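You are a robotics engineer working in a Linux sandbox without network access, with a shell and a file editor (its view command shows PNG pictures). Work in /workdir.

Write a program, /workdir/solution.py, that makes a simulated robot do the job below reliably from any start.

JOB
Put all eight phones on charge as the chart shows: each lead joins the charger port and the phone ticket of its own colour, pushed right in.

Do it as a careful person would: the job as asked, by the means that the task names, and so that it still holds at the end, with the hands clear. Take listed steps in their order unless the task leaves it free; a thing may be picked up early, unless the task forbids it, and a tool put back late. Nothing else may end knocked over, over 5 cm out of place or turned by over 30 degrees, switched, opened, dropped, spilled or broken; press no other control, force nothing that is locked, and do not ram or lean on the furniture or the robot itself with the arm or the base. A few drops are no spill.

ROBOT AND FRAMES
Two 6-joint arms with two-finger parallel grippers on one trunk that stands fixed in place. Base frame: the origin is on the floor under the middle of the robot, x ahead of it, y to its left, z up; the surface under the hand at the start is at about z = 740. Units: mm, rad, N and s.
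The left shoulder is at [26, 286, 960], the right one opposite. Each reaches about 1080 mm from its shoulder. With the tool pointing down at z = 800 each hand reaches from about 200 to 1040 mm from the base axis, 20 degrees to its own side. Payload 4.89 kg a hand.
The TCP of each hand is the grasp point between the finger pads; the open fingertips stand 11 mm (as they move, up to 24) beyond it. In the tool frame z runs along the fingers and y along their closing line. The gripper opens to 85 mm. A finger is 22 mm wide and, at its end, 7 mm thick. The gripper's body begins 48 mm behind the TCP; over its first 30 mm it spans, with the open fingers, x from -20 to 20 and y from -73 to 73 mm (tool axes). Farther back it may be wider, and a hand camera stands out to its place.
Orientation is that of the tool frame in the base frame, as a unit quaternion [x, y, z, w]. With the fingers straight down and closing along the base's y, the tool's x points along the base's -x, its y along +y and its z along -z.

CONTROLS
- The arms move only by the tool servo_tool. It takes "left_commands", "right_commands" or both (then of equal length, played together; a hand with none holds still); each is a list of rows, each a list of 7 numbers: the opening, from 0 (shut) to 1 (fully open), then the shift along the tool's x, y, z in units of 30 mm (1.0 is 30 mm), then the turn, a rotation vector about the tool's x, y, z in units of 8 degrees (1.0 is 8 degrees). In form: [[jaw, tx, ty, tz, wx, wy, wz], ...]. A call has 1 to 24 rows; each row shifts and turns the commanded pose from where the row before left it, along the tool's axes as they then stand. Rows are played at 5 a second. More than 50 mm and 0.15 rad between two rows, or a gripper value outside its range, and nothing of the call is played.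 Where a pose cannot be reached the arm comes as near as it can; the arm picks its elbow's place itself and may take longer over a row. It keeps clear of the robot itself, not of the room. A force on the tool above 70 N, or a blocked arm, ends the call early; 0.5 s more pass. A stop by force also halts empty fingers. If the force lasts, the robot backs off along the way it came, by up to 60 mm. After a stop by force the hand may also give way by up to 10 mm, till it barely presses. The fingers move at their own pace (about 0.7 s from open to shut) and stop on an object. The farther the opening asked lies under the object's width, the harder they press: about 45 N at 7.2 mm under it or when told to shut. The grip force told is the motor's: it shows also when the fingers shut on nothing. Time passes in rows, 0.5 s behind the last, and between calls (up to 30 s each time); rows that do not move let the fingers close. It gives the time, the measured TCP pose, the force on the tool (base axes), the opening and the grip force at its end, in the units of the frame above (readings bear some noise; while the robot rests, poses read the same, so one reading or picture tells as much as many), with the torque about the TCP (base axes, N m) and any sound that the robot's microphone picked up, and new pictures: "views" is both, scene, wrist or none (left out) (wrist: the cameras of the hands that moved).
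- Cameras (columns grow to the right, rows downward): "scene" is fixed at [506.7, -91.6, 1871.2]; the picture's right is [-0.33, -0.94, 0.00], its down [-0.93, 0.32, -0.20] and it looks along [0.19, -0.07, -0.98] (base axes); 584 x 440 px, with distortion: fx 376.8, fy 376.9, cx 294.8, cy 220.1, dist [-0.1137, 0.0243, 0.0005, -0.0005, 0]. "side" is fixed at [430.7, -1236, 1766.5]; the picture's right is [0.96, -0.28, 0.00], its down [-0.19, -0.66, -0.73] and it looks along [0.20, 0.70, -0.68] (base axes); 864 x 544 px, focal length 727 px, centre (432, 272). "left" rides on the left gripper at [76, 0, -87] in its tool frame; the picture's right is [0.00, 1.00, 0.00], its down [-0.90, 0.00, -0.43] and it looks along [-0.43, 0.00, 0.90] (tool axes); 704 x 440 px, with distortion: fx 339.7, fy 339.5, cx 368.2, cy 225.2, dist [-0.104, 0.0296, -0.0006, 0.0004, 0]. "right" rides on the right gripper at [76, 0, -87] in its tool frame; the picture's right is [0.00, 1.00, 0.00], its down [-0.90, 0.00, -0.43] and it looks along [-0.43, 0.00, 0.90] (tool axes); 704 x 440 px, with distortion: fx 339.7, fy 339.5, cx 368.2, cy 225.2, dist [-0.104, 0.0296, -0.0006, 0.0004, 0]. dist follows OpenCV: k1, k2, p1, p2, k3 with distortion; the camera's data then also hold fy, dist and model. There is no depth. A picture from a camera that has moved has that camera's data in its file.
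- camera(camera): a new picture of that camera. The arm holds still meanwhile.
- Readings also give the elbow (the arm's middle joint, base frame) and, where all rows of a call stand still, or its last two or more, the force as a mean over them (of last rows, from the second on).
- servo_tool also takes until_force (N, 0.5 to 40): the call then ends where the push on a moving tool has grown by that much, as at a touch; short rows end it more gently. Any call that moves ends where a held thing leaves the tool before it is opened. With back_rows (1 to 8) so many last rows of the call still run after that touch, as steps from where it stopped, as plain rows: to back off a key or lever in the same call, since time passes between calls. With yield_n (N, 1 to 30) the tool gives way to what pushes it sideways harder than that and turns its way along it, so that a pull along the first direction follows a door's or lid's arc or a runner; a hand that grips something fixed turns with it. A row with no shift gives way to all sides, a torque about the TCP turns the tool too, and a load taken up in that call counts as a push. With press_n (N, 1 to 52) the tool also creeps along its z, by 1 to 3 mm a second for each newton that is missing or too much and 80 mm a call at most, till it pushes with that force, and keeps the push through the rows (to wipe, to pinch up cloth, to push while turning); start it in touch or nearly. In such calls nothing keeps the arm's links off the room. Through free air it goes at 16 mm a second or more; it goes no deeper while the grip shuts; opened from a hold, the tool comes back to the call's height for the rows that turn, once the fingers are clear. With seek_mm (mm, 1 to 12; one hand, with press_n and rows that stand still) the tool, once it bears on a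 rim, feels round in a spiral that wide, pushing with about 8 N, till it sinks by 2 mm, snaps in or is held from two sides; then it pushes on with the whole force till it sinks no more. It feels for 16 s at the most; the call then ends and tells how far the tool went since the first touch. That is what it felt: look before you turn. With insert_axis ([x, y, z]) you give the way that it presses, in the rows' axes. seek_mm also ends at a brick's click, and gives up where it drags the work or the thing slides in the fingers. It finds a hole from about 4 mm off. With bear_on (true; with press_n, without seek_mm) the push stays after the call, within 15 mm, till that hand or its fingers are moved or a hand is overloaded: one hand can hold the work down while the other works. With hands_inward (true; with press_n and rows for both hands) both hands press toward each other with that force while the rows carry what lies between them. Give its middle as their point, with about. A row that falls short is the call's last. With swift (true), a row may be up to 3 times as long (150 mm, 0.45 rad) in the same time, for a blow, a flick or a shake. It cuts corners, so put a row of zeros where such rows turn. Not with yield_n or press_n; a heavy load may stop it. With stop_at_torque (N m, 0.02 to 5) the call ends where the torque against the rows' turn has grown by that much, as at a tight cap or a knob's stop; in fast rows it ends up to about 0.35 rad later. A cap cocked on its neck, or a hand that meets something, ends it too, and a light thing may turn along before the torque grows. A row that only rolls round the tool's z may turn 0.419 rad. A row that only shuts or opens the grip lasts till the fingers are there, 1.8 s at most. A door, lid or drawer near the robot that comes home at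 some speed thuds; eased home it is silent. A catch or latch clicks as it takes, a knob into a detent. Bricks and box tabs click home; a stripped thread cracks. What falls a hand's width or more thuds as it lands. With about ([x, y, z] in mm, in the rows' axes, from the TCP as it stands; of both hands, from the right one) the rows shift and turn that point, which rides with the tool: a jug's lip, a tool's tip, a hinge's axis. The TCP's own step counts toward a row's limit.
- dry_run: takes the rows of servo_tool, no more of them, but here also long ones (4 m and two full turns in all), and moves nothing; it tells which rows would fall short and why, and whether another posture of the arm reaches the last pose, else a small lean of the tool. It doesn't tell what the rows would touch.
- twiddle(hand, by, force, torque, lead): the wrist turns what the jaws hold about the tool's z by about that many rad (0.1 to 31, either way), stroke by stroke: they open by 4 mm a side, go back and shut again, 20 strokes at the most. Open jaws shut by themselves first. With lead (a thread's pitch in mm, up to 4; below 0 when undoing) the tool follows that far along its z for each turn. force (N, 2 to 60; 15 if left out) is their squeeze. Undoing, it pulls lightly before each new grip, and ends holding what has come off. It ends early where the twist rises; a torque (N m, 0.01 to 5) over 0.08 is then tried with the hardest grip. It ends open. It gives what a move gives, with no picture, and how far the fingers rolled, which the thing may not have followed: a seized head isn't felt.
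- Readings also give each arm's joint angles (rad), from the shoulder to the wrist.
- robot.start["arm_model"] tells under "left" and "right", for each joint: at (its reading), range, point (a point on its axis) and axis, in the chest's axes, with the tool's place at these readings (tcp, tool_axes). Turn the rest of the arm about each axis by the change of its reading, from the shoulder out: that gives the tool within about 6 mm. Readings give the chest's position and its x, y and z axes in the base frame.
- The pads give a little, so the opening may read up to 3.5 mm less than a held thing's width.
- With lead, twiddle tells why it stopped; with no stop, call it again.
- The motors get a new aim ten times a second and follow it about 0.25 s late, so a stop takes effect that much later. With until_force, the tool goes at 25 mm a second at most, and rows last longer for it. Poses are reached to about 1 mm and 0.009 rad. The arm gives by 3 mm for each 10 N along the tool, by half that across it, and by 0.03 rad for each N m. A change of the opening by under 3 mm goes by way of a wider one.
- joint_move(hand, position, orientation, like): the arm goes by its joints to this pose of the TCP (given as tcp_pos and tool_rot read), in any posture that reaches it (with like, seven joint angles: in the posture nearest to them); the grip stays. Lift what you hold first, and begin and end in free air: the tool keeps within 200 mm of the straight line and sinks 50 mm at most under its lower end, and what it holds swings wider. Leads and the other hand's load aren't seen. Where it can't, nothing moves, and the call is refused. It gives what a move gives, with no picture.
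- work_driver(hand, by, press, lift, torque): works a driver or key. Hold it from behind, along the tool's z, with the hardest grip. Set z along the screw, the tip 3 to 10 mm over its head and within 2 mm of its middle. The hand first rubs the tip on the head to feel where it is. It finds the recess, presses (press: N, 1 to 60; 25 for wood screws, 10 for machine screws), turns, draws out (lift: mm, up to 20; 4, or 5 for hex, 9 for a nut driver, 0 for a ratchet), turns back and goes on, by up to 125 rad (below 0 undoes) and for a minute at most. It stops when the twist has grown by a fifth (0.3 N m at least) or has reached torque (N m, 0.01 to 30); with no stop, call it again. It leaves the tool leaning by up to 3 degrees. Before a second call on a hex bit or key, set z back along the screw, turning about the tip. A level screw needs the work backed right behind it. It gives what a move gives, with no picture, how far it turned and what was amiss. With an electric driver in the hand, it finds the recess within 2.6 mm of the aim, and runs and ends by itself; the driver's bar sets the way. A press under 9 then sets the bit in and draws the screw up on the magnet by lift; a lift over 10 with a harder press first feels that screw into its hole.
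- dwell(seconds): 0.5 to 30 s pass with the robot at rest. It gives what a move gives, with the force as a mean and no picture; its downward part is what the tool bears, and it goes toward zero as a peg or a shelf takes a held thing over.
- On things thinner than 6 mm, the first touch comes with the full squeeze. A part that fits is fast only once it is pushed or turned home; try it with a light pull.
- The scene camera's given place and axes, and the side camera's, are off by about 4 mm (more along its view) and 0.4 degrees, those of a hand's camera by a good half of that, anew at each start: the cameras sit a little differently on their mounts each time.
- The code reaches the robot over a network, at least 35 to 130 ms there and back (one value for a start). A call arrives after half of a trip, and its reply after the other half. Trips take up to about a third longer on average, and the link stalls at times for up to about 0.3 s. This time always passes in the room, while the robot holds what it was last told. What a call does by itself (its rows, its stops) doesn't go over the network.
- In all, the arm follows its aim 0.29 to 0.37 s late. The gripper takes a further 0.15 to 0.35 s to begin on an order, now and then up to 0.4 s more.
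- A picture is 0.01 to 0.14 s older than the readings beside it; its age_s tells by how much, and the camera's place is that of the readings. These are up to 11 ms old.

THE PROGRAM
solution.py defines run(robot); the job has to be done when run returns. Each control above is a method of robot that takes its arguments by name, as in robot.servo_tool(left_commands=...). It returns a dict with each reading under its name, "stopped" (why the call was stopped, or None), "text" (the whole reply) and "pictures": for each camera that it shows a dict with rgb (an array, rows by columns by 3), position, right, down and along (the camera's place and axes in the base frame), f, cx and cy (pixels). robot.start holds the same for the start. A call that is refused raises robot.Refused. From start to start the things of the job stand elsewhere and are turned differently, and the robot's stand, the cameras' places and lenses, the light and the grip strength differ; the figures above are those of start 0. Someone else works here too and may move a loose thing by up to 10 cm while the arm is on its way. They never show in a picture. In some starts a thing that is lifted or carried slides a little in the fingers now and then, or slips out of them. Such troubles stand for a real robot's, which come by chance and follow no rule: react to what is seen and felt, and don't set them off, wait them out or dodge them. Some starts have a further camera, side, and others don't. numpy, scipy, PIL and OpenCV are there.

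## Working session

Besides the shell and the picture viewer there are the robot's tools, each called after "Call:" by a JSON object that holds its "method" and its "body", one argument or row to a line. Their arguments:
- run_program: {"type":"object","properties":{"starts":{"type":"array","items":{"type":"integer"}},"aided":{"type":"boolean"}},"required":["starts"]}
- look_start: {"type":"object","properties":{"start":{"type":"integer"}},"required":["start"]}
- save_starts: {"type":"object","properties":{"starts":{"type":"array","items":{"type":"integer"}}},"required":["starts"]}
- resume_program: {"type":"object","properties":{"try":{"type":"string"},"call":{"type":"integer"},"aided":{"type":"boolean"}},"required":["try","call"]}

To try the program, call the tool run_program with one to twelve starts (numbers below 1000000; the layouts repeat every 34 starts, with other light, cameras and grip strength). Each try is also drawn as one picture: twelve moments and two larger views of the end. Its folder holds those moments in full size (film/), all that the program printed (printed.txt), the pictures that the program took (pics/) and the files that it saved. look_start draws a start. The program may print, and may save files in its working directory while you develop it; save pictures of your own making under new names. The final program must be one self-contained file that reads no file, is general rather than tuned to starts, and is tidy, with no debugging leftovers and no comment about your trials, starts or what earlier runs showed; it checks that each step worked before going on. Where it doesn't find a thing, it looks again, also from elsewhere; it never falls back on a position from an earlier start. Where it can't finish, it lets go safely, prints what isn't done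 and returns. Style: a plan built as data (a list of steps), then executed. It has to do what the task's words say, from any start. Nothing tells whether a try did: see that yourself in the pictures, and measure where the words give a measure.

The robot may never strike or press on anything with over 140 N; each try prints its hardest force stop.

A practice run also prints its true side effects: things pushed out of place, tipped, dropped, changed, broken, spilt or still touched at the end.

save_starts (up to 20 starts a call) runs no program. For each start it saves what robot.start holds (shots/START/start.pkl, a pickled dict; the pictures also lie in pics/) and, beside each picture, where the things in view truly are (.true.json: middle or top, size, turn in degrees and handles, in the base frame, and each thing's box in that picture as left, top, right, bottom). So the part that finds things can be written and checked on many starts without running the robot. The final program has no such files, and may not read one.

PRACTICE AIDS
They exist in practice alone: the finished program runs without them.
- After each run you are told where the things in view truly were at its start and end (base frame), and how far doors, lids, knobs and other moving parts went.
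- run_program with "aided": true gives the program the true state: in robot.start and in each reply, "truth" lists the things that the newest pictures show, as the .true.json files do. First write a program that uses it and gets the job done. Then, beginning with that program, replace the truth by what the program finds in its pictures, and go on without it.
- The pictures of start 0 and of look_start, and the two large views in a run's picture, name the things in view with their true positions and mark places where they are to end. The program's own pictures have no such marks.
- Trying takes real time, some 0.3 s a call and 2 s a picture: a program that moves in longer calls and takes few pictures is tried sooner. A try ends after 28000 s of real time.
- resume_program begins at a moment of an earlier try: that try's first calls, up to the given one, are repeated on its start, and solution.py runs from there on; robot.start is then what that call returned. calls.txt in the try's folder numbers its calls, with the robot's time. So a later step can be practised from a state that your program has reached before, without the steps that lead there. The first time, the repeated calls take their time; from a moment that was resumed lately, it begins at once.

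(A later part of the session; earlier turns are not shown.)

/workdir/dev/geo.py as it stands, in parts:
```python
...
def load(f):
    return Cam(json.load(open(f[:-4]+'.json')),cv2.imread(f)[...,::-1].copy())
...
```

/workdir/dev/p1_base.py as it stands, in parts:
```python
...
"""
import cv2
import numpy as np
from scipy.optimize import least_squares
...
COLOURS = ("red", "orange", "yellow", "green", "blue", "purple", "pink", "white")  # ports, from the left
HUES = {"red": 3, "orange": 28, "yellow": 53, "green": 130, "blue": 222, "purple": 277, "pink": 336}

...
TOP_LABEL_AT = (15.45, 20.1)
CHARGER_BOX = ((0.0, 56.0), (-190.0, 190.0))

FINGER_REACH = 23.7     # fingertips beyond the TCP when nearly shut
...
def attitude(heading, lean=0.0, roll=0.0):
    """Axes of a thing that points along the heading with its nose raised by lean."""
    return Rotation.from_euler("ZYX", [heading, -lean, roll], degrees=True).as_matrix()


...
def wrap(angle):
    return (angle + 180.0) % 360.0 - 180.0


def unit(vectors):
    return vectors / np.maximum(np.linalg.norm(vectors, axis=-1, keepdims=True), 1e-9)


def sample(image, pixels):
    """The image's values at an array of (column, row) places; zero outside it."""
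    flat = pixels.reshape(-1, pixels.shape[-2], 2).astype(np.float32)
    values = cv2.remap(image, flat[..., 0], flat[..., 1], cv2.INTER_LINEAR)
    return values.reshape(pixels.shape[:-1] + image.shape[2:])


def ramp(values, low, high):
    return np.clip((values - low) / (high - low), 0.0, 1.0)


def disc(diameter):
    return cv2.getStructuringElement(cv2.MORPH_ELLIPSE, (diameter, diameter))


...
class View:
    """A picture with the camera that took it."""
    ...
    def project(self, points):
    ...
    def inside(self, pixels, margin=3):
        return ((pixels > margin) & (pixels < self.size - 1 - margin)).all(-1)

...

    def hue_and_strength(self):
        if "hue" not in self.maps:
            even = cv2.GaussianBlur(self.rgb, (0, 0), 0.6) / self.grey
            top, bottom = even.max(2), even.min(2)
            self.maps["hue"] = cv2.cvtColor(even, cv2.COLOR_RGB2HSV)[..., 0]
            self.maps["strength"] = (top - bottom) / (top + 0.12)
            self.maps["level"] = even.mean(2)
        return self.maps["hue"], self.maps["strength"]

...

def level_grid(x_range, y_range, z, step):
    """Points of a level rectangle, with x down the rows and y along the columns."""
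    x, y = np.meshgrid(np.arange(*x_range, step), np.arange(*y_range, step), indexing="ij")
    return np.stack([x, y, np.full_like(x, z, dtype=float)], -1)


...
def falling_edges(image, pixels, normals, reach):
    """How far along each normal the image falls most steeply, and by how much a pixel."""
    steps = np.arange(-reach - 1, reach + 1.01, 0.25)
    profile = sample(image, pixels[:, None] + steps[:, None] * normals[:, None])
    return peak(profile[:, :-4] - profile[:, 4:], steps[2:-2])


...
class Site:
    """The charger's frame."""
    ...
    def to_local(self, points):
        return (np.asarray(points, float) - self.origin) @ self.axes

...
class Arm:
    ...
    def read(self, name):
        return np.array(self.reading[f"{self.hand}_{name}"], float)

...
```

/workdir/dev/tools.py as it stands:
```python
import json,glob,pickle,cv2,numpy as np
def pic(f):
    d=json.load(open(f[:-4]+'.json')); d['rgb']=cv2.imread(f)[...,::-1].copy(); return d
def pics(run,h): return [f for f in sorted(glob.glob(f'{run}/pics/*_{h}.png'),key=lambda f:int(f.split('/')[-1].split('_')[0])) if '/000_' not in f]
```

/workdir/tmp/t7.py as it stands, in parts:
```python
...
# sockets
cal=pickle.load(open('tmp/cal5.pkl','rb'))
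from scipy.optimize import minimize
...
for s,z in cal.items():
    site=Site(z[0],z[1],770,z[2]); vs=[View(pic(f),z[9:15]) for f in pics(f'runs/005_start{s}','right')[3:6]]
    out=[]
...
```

View /workdir/tmp/a.png

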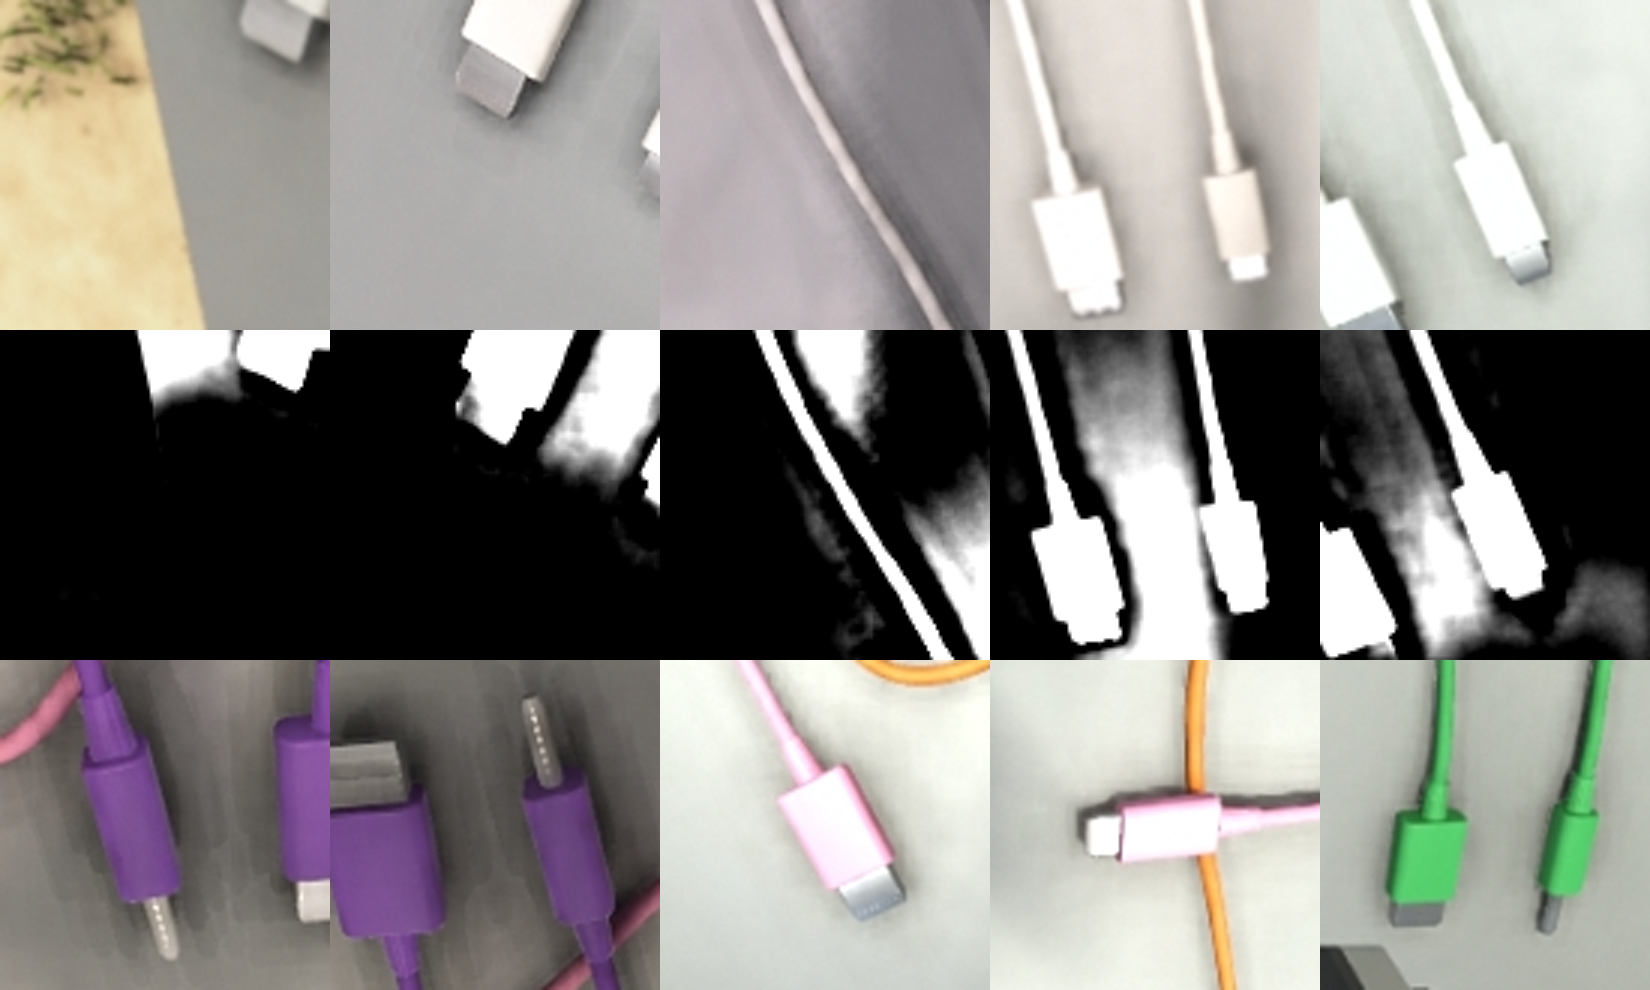

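```bash
cd /workdir; python3 - <<'E'
s=open('dev/p1_base.py').read()
s=s.replace('''HUES = {"red": 3, "orange": 28, "yellow": 53, "green": 130, "blue": 222, "purple": 277, "pink": 336}''','''HUES = {"red": (348, 374), "orange": (14, 43), "yellow": (43, 80), "green": (90, 175),
        "blue": (195, 248), "purple": (248, 294), "pink": (294, 348)}''')
a=s.index('    def hue_and_strength'); b=s.index('def level_grid')
s=s[:a]+'''    def tones(self):
        """Hue, chroma, saturation and lightness, with the table as a neutral grey of lightness 1."""
        if "tones" not in self.maps:
            light, grey = (-np.log(1 - values / 262) for values in (cv2.GaussianBlur(self.rgb, (0, 0), 0.6), self.grey))
            even = ((1 - np.exp(-light * grey.mean() / grey)) / (1 - np.exp(-grey.mean()))).astype(np.float32)
            top, bottom = even.max(2), even.min(2)
            hue = cv2.cvtColor(even, cv2.COLOR_RGB2HSV)[..., 0]
            self.maps["tones"] = hue, top - bottom, (top - bottom) / (top + 0.12), even.mean(2)
        return self.maps["tones"]

    def hue_match(self, colour):
        low, high = HUES[colour]
        return ramp((high - low) / 2 - np.abs(wrap(self.tones()[0] - (low + high) / 2)), -3, 3)

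    def likeness(self, colour):
        """How much each pixel looks like that colour, from 0 to 1."""
        if colour not in self.maps:
            _, _, saturation, level = self.tones()
            if colour == "white":
                lifted = level / (cv2.blur(cv2.morphologyEx(level, cv2.MORPH_OPEN, disc(45)), (15, 15)) + 0.02)
                like = ramp(lifted, 1.08, 1.2) * ramp(saturation, 0.16, 0.09) * ramp(level, 0.45, 0.65)
            else:
                full = 0.18 if colour == "pink" else 0.34
                like = self.hue_match(colour) * ramp(saturation, 0.3 * full, full)
            self.maps[colour] = like.astype(np.float32)
        return self.maps[colour]

    def signal(self, colour):
        """An image that falls steeply at the outline of a thing of that colour."""
        if (colour, "signal") not in self.maps:
            _, chroma, saturation, level = self.tones()
            if colour == "white":
                signal = 0.8 * np.sqrt(np.maximum(level - chroma, 0.0)) * ramp(saturation, 0.4, 0.15)
            else:
                gain = 1.5 if colour == "pink" else 1.0
                signal = gain * self.hue_match(colour) * np.maximum(np.sqrt(chroma * saturation) - 0.03, 0.0)
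            self.maps[colour, "signal"] = signal.astype(np.float32)
        return self.maps[colour, "signal"]


'''+s[b:]
s=s.replace('''CHARGER_BOX = ((0.0, 56.0), (-190.0, 190.0))
''','''CHARGER_BOX = np.array([[0.0, -187.0, -30.0], [55.0, 187.0, 20.0]])
RACK_BOX = np.array([[79.0, -316.0, 28.0], [250.0, 316.0, 52.0]])
PHONE_FACE = 80.0
PHONE_SLOTS = ((269.0, "flat"), (194.0, "round"), (119.0, "flat"), (31.0, "flat"),
               (-44.0, "round"), (-119.0, "flat"), (-194.0, "round"), (-269.0, "flat"))
SOCKET_HEIGHT = {"flat": 40.3, "round": 43.3}
SOCKET_SIZE = {"usb": (13.2, 5.7), "flat": (9.6, 3.6), "round": (4.6, 4.6)}

# A plug's body (length, width, thickness, corner radius) and the length of its metal tip.
Shape = namedtuple("Shape", "length width thick corner tip")
SHAPES = {"usb": Shape(22.0, 16.0, 8.0, 2.0, 9.0), "flat": Shape(20.0, 12.0, 6.5, 2.5, 7.0),
          "round": Shape(24.0, 9.0, 9.0, 3.5, 12.0)}
SLEEVE = (10.0, 2.9, 2.1)   # length and radii of the sleeve between body and cable
CABLE_RADIUS = 1.8
''').replace('import cv2\n','from collections import namedtuple\n\nimport cv2\n',1)
open('dev/p1_base.py','w').write(s)
E
cat > dev/p2_plug.py <<'E'


# ---------------------------------------------------------------- the plugs
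# A plug's pose is (x, y, z, heading, lean, roll) of the middle of its body's front face.

def ring(x, width, thick, corner):
    """Points round a rounded rectangle across a plug's axis."""
    turn = np.radians((np.arange(4)[:, None] * 90 + np.arange(0, 91, 30)).ravel())
    quarter = np.repeat([[1, 1], [-1, 1], [-1, -1], [1, -1]], 4, 0)
    points = quarter * [width / 2 - corner, thick / 2 - corner] + corner * np.c_[np.cos(turn), np.sin(turn)]
    return np.c_[np.full(len(points), x), points]


def solids(kind):
    """Corner points of a plug's body and of its sleeve."""
    shape = SHAPES[kind]
    length, wide, narrow = SLEEVE
    body = [ring(x, shape.width, shape.thick, shape.corner) for x in (-0.2, 0.2 - shape.length)]
    sleeve = [ring(-shape.length - back, 2 * radius, 2 * radius, radius) for back, radius in ((0, wide), (length, narrow))]
    return np.vstack(body), np.vstack(sleeve)


def placed(pose, points):
    return np.asarray(points, float) @ attitude(*pose[3:6]).T + pose[:3]


def outline(view, kind, pose, spacing=1.2):
    """Points (in the plug's axes) on the plug's outline in a picture, and its normals there."""
    hulls = []
    for corners in solids(kind):
        pixels = view.project(placed(pose, corners)).astype(np.float32)
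        order = cv2.convexHull(pixels, returnPoints=False).ravel()
        hulls.append((corners[order], pixels[order]))
    points, normals = [], []
    for index, (corners, pixels) in enumerate(hulls):
        ahead = np.roll(np.arange(len(corners)), -1)
        run = np.r_[0, np.cumsum(np.linalg.norm(pixels[ahead] - pixels, axis=1))]
        apart = spacing * view.focal[0] / np.linalg.norm(pose[:3] - view.place)
        at = np.arange(0, run[-1], max(apart, run[-1] / 200))
        edge = np.searchsorted(run, at, "right") - 1
        part = ((at - run[edge]) / np.maximum(np.diff(run)[edge], 1e-6))[:, None]
        on = corners[edge] * (1 - part) + corners[ahead][edge] * part
        seen = pixels[edge] * (1 - part) + pixels[ahead][edge] * part
        normal = unit(pixels[ahead] - pixels)[edge][:, ::-1] * [1, -1]
        normal *= np.sign(((seen - pixels.mean(0)) * normal).sum(1))[:, None]
        free = np.array([cv2.pointPolygonTest(hulls[1 - index][1], (float(u), float(v)), True) < -0.6 * apart
                         for u, v in seen], bool)
        free &= on[:, 0] > 0.3 - SHAPES[kind].length - SLEEVE[0]
        points.append(on[free])
        normals.append(normal[free])
    return np.vstack(points), np.vstack(normals)


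def edge_strength(fall):
    return np.clip((fall - 0.008) / 0.03, 0.0, 1.0)


def fit_plug(views, colour, kind, start, spread, reaches=(4.0, 2.5, 1.5), table=None, around=None):
    """Fits a plug's pose to its outline in the pictures; gives the pose and the share of the outline that agrees.

    spread tells how far the pose may be from around (or from start), along the plug's own axes.
    """
    pose = np.array(start, float)
    around = pose.copy() if around is None else np.array(around, float)
    axes, body = attitude(*around[3:]), solids(kind)[0]
    for reach in reaches:
        found, count = [], 0
        for view in views:
            points, normals = outline(view, kind, pose)
            pixels = view.project(placed(pose, points))
            offset, fall = falling_edges(view.signal(colour), pixels, normals, reach)
            weight = edge_strength(fall) * (np.abs(offset) < reach) * view.inside(pixels)
            found.append((view, points, pixels + offset[:, None] * normals, normals, weight))
            count += view.inside(pixels).sum()

        def gaps(x):
            return [((view.project(placed(x, points)) - target) * normals).sum(1) for view, points, target, normals, _ in found]

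        def misfit(x):
            scale = max(0.5, reach / 3)
            soft = [0.8 * weight * np.sign(gap) * scale * np.sqrt(np.log1p((gap / scale) ** 2))
                    for gap, (*_, weight) in zip(gaps(x), found)]
            prior = np.r_[(x[:3] - around[:3]) @ axes, x[3:] - around[3:]] / spread
            resting = []
            if table is not None:
                lift = placed(x, body)[:, 2].min() - table
                resting = [4 * lift if lift < 0 else np.sqrt(2 * np.log1p((lift / 0.4) ** 2))]
            return np.concatenate(soft + [prior, resting])

        pose = least_squares(misfit, pose, x_scale=[1, 1, 1, 3, 3, 6], diff_step=None, max_nfev=12).x
    agree = sum((weight * (np.abs(gap) < 1.0)).sum() for gap, (*_, weight) in zip(gaps(pose), found))
    return pose, agree / max(count, 20)


def hidden_by(box, site, eye, points):
    """Which points a box of the site covers for that eye."""
    start, way = site.to_local(eye), site.to_local(points) - site.to_local(eye)
    way = np.where(np.abs(way) < 1e-6, 1e-6, way)
    low, high = (box[0] - start) / way, (box[1] - start) / way
    enter, leave = np.minimum(low, high).max(-1), np.maximum(low, high).min(-1)
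    return (enter < leave) & (enter < 1) & (leave > 0)


def silhouette_kernel(kind, heading, slope, size):
    """A lying plug as it shows on a map of 1 mm cells, and the length of its outline."""
    shape, fine = SHAPES[kind], 4
    kernel = np.zeros((size * fine, size * fine), np.uint8)
    back = -shape.length - SLEEVE[0]
    cable = np.vstack([ring(x, 2 * CABLE_RADIUS, 2 * CABLE_RADIUS, CABLE_RADIUS) for x in (back, back - 4)])
    for corners in (*solids(kind), cable):
        points = (corners + [shape.length / 2, 0, 0]) @ attitude(heading).T
        cells = (points[:, :2] + points[:, 2:] * slope + size / 2) * fine - 0.5
        cv2.fillConvexPoly(kernel, cv2.convexHull(np.round(cells[:, ::-1]).astype(np.int32)), 255)
    length = cv2.arcLength(cv2.findContours(kernel, cv2.RETR_EXTERNAL, cv2.CHAIN_APPROX_TC89_L1)[0][0], True) / fine
    return cv2.resize(kernel.astype(np.float32) / 255, (size, size), interpolation=cv2.INTER_AREA), length


def best_lie(view, colour, kind, spot):
    """The pose of a lying plug near the spot whose outline best follows the picture's edges, and its score."""
    size, slack = 61, 11
    half = size // 2 + slack
    grid = level_grid((spot[0] - half, spot[0] + half + 0.5), (spot[1] - half, spot[1] + half + 0.5), spot[2], 1.0)
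    signal = cv2.GaussianBlur(sample(view.signal(colour), view.project(grid)), (0, 0), 0.7)
    down, across = np.gradient(signal)
    steep = np.hypot(down, across) + 1e-6
    edge = edge_strength(steep * 0.7) / steep
    outflow = -(np.gradient(down * edge, axis=0) + np.gradient(across * edge, axis=1)).astype(np.float32)
    slope = (spot[:2] - view.place[:2]) / (view.place[2] - spot[2])
    best = (-1.0, None)
    for heading in range(-180, 180, 9):
        kernel, length = silhouette_kernel(kind, heading, slope, size)
        _, score, _, (column, row) = cv2.minMaxLoc(cv2.matchTemplate(outflow, kernel, cv2.TM_CCORR) / length)
        if score > best[0]:
            middle = spot + [row - slack, column - slack, 0]
            best = (score, np.r_[middle + attitude(heading)[:, 0] * SHAPES[kind].length / 2, heading, 0.0, 0.0])
    return best[1], best[0]


def body_colours(view, kind, pose):
    """The mean likeness of the plug's body to each colour."""
    shape = SHAPES[kind]
    x, y = np.meshgrid(np.linspace(1 - shape.length, -1, 12), np.linspace(0.7 - shape.width / 2, shape.width / 2 - 0.7, 9))
    pixels = view.project(placed(pose, np.stack([x, y, np.zeros_like(x)], -1)))
    return {colour: float(sample(view.likeness(colour), pixels).mean()) for colour in COLOURS}


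def shows_colour(view, colour, kind, pose):
    shares = body_colours(view, kind, pose)
    if colour == "white":
        return shares.pop("white") > 0.4 and sum(shares.values()) < 0.22 and shares["pink"] < 0.1
    return shares[colour] > (0.2 if colour == "pink" else 0.6)


Sighting = namedtuple("Sighting", "pose kind score view")


def spot_plugs(view, site, colour, kinds, near=None):
    """The plugs of that colour that lie on the table in a picture, the best first."""
    step = 2.0
    centre, (rows, columns) = (view.place, (330, 400)) if near is None else (near, (40, 40))
    grid = level_grid((centre[0] - rows, centre[0] + rows), (centre[1] - columns, centre[1] + columns), site.table + 4, step)
    pixels, local = view.project(grid), site.to_local(grid)
    usable = view.inside(pixels, 6) & (local[..., 0] > TABLE_FRONT - 15) & (local[..., 0] < 220) & (np.abs(local[..., 1]) < 640)
    usable &= np.linalg.norm(grid - view.place, axis=-1) < min(520, 1.7 * (view.place[2] - site.table))
    for box in (CHARGER_BOX, RACK_BOX):
        usable &= ~hidden_by(box, site, view.place, grid)
    like = sample(view.likeness(colour), pixels) * usable
    bulk = cv2.GaussianBlur(like, (0, 0), 2.0)
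    if colour == "white":
        bulk *= sample(view.tones()[3], pixels) / (cv2.blur(sample(view.tones()[3], pixels), (25, 25)) + 0.2)
    found = []
    for _ in range(14 if colour == "white" else 6):
        _, height, _, (column, row) = cv2.minMaxLoc(bulk)
        if height < 0.4:
            break
        cv2.circle(bulk, (column, row), 8, 0.0, -1)
        for kind in kinds:
            pose, score = best_lie(view, colour, kind, grid[row, column])
            if score > 0.4:
                pose[2] = site.table + SHAPES[kind].thick / 2
                pose, agree = fit_plug([view], colour, kind, pose, (4, 4, 0.5, 8, 3, 5), (2.5, 1.5))
                if shows_colour(view, colour, kind, pose):
                    found.append(Sighting(pose, kind, (score + agree) / 2, view))
    kept = []
    for sighting in sorted(found, key=lambda s: -s.score):
        if all(np.linalg.norm(middle_of(sighting) - middle_of(other)) > 13 for other in kept):
            kept.append(sighting)
    return kept


def middle_of(sighting):
    return placed(sighting.pose, [-SHAPES[sighting.kind].length / 2, 0, 0])
E
sed -i 's/^PHONE_FACE = 80.0/TABLE_FRONT = -300.0\nPHONE_FACE = 80.0/' dev/p1_base.py
cat >> dev/tools.py <<'E'
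def lib(*parts):
    import types,sys
    m=types.ModuleType('lib'); src=''.join(open(f).read() for f in sorted(glob.glob('/workdir/dev/p[0-9]_*.py')))
    open('/workdir/tmp/lib_all.py','w').write(src); sys.path.insert(0,'/workdir/tmp'); import lib_all; return lib_all
KIND=dict(red='round',orange='flat',yellow='flat',green='round',blue='flat',purple='round',pink='flat',white='flat')
def truth(s):
    T={}
    for f in glob.glob(f'/workdir/shots/{s}/pics/*.true.json'):
        for t in json.load(open(f))['things']: T[t['name']]=t
    return T
def draw(L,im,v,kind,pose,sc=1,col=(0,255,255),off=(0,0)):
    p,n=L.outline(v,kind,pose)
    for u in (v.project(L.placed(pose,p))-off+.5)*sc-.5: cv2.circle(im,tuple(np.round(u).astype(int)),0 if sc<3 else 1,col,-1)
E
cat > tmp/t8.py <<'E'
import sys,time; sys.path.insert(0,'dev')
from tools import *
L=lib(); globals().update(vars(L))
cal=pickle.load(open('tmp/cal5.pkl','rb'))
ims=[]
for s,z in cal.items():
    site=Site(z[0],z[1],770,z[2]); T=truth(s); r=f'runs/005_start{s}'
    for f,m in [(pics(r,'left')[0],z[3:9])]+[(f,z[9:]) for f in pics(r,'right')[:2]]:
        v=View(pic(f),m); out=[]; t=time.time(); im=v.rgb.astype(np.uint8).copy()
        for c in COLOURS:
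            for q in spot_plugs(v,site,c,('usb',KIND[c])):
                tr=T.get(f"{c} {'usb' if q.kind=='usb' else 'phone'} plug"); e=''
                if tr:
                    sh=SHAPES[q.kind]; d=(placed(q.pose,[(sh.tip-sh.length)/2,0,0])-tr['centre'])@attitude(q.pose[3]); e='(%.0f,%.0f,%.0f)'%(d[0],d[1],wrap(q.pose[3]-90-tr['yaw']))
                out.append(f'{c[:3]}.{q.kind[0]} {q.score:.2f}{e}')
                u=v.project(q.pose[:3]).astype(int); cv2.putText(im,f'{c[:2]}{q.kind[0]}{q.score*100:.0f}',tuple(u),0,.45,(0,0,0),1)
        print(s,' '.join(out),'%.1fs'%(time.time()-t)); ims.append(im[:330])
cv2.imwrite('tmp/a.png',cv2.resize(np.vstack([np.hstack(ims[i:i+3]) for i in range(0,15,3)])[...,::-1],None,fx=.85,fy=.85,interpolation=cv2.INTER_AREA))
E
python3 tmp/t8.py
```

```text
27 red.r 0.94(-4,0,-1) red.u 0.93(-2,-0,-1) ora.f 0.90(-6,1,-1) ora.u 0.82(-8,1,-0) blu.u 0.96(-2,1,0) blu.f 0.96(-1,1,0) pur.r 0.90 pur.u 0.87 pin.f 0.43 pin.f 0.42 pin.f 0.41 pin.f 0.41 pin.f 0.40 whi.f 0.50 whi.f 0.44 whi.f 0.42 whi.f 0.42 whi.f 0.40 whi.f 0.39 whi.f 0.38 15.5s
27 yel.f 0.91(-2,0,0) yel.u 0.83(-3,0,0) gre.u 0.92(0,1,0) gre.r 0.89(-2,1,1) pin.f 0.46 pin.f 0.44 pin.f 0.42 whi.u 0.73 whi.f 0.51 whi.f 0.48 whi.f 0.46 whi.f 0.45 whi.f 0.41 whi.u 0.41 whi.u 0.35 12.2s
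27 ora.f 0.95(1,0,-1) ora.u 0.93(0,0,-1) yel.u 0.95(0,-0,0) yel.f 0.90(0,-1,-0) pur.u 0.92 pur.r 0.90 pin.u 0.95 pin.f 0.94 pin.f 0.45 pin.f 0.44 whi.f 0.53 whi.f 0.51 whi.u 0.47 whi.f 0.46 whi.f 0.45 whi.u 0.44 whi.f 0.43 whi.f 0.42 whi.f 0.41 whi.f 0.40 whi.f 0.40 whi.f 0.40 whi.u 0.37 13.9s
29 red.u 0.95(0,-0,0) red.r 0.91(-2,-1,0) ora.f 0.95(-1,-1,-1) ora.u 0.88(-2,-1,-1) blu.u 0.96(0,-1,-0) blu.f 0.96(0,-0,-0) pur.r 0.91 pur.u 0.88 pin.f 0.40 pin.f 0.38 pin.f 0.36 whi.f 0.59 whi.f 0.42 whi.f 0.41 whi.f 0.40 whi.f 0.40 whi.f 0.39 whi.f 0.37 whi.f 0.29 10.6s
29 yel.f 0.92(0,1,1) yel.u 0.91(1,1,1) gre.u 0.94(0,2,0) gre.r 0.90(-2,2,1) pin.f 0.61 pin.f 0.45 pin.f 0.44 pin.f 0.44 whi.u 0.73 whi.f 0.53 whi.u 0.44 whi.f 0.42 whi.f 0.41 whi.f 0.41 whi.f 0.27 11.3s
29 red.r 0.51(-21,30,-7) ora.u 0.96(0,-0,0) ora.f 0.95(1,-1,-0) yel.f 0.94(1,0,-0) yel.u 0.94(2,1,2) yel.f 0.52(-18,-0,-0) blu.f 0.97(1,-0,0) blu.u 0.97(1,-1,0) pur.u 0.96 pur.r 0.92 pin.u 0.97 pin.f 0.92 pin.f 0.45 pin.f 0.44 whi.f 0.73 whi.u 0.48 whi.f 0.43 whi.f 0.43 whi.f 0.42 whi.f 0.39 whi.f 0.38 whi.f 0.38 whi.f 0.38 whi.u 0.36 whi.u 0.36 whi.f 0.36 17.5s
21 red.r 0.96(-3,2,-1) red.u 0.96(-1,1,0) red.r 0.49(-22,0,-2) ora.u 0.76(-2,0,1) ora.f 0.75(-1,1,3) blu.u 0.96(-1,1,0) blu.f 0.96(-0,1,0) pur.r 0.95 pur.u 0.88 pin.f 0.52 pin.f 0.49 pin.f 0.49 pin.f 0.48 pin.f 0.48 pin.u 0.47 pin.f 0.46 whi.u 0.53 whi.f 0.50 whi.f 0.49 whi.f 0.40 whi.f 0.40 whi.f 0.39 whi.f 0.38 whi.f 0.36 16.4s
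21 yel.f 0.94(-1,0,-1) yel.u 0.93(-2,1,3) yel.f 0.61(67,-9,-159) yel.f 0.56(161,19,-172) gre.u 0.93(-0,0,1) gre.r 0.90(-3,1,2) gre.r 0.68(-69,8,51) gre.r 0.55(96,-26,-119) pin.f 0.94 pin.u 0.83 pin.f 0.47 pin.f 0.44 whi.f 0.94 whi.u 0.93 whi.u 0.52 whi.f 0.51 whi.f 0.48 whi.u 0.47 whi.f 0.45 whi.u 0.44 whi.f 0.43 whi.f 0.42 whi.f 0.42 whi.f 0.39 14.3s
21 ora.f 0.75(1,-0,-3) ora.u 0.73(0,0,-2) yel.u 0.94(1,1,2) yel.f 0.92(1,0,-2) yel.f 0.69(-132,-9,11) yel.f 0.67(75,0,-166) gre.u 0.94(1,0,1) gre.r 0.86(-66,13,54) gre.r 0.77(-4,2,4) gre.r 0.50(96,-26,-119) blu.f 0.98(1,0,1) blu.u 0.97(0,0,1) pur.u 0.96 pur.r 0.93 pin.u 0.90 pin.f 0.88 pin.f 0.50 pin.f 0.47 pin.u 0.41 whi.f 0.53 whi.f 0.49 whi.u 0.47 whi.f 0.46 whi.u 0.44 whi.f 0.42 whi.f 0.42 whi.f 0.40 whi.f 0.39 16.1s
1 red.u 0.95(-1,0,-1) red.r 0.93(-3,1,-1) red.r 0.51(-34,31,-7) ora.f 0.93(-2,2,2) ora.u 0.89(-3,0,-2) ora.f 0.59(-58,-31,-73) ora.f 0.57(86,32,108) ora.u 0.38(-21,-26,-54) blu.f 0.96(0,1,0) blu.u 0.95(0,1,-0) pur.r 0.90 pur.u 0.85 whi.f 0.57 whi.f 0.41 whi.u 0.41 whi.f 0.40 whi.f 0.39 whi.f 0.38 whi.f 0.38 whi.f 0.35 9.4s
1 yel.f 0.93(-1,1,-1) yel.u 0.88(-3,1,-1) yel.f 0.46(154,-64,-154) gre.u 0.95(-1,2,1) gre.r 0.93(-2,2,2) pin.f 0.87 pin.u 0.85 pin.f 0.50 pin.f 0.47 whi.u 0.85 whi.f 0.81 whi.f 0.41 whi.f 0.37 9.1s
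1 ora.u 0.91(0,-2,1) ora.f 0.62(-52,-12,-60) ora.u 0.58(-16,-56,-96) yel.u 0.93(-0,1,2) yel.f 0.90(0,1,-3) pur.u 0.95 pur.r 0.94 pin.u 0.85 pin.f 0.82 pin.f 0.46 pin.f 0.45 whi.f 0.81 whi.u 0.70 whi.f 0.47 whi.u 0.43 whi.f 0.42 whi.f 0.40 14.4s
16 red.u 0.97(2,1,0) red.r 0.94(-0,1,-0) ora.u 0.97(1,-1,-0) ora.f 0.96(1,-1,-1) blu.u 0.97(2,-1,1) blu.f 0.96(2,-0,0) pur.r 0.90 pur.u 0.88 pin.f 0.47 pin.f 0.43 whi.f 0.45 whi.u 0.41 whi.f 0.41 whi.f 0.39 whi.f 0.36 whi.u 0.35 9.5s
16 yel.f 0.94(0,1,-0) yel.u 0.91(-0,0,0) gre.u 0.96(1,-0,-0) gre.r 0.95(-1,-0,-1) pin.f 0.94 pin.u 0.93 pin.f 0.47 pin.f 0.43 whi.u 0.76 whi.f 0.73 whi.u 0.45 whi.f 0.41 whi.f 0.39 8.4s
16 red.r 0.67(28,-2,-172) ora.u 0.97(-1,-0,1) ora.f 0.97(-0,-0,-1) yel.u 0.95(1,0,-0) yel.f 0.95(2,1,0) blu.f 0.45(-10,39,4) pur.u 0.94 pur.r 0.92 pin.f 0.97 pin.u 0.95 pin.f 0.45 pin.f 0.43 pin.u 0.37 whi.f 0.68 whi.u 0.57 whi.u 0.45 whi.f 0.43 whi.f 0.41 whi.f 0.41 14.6s
```

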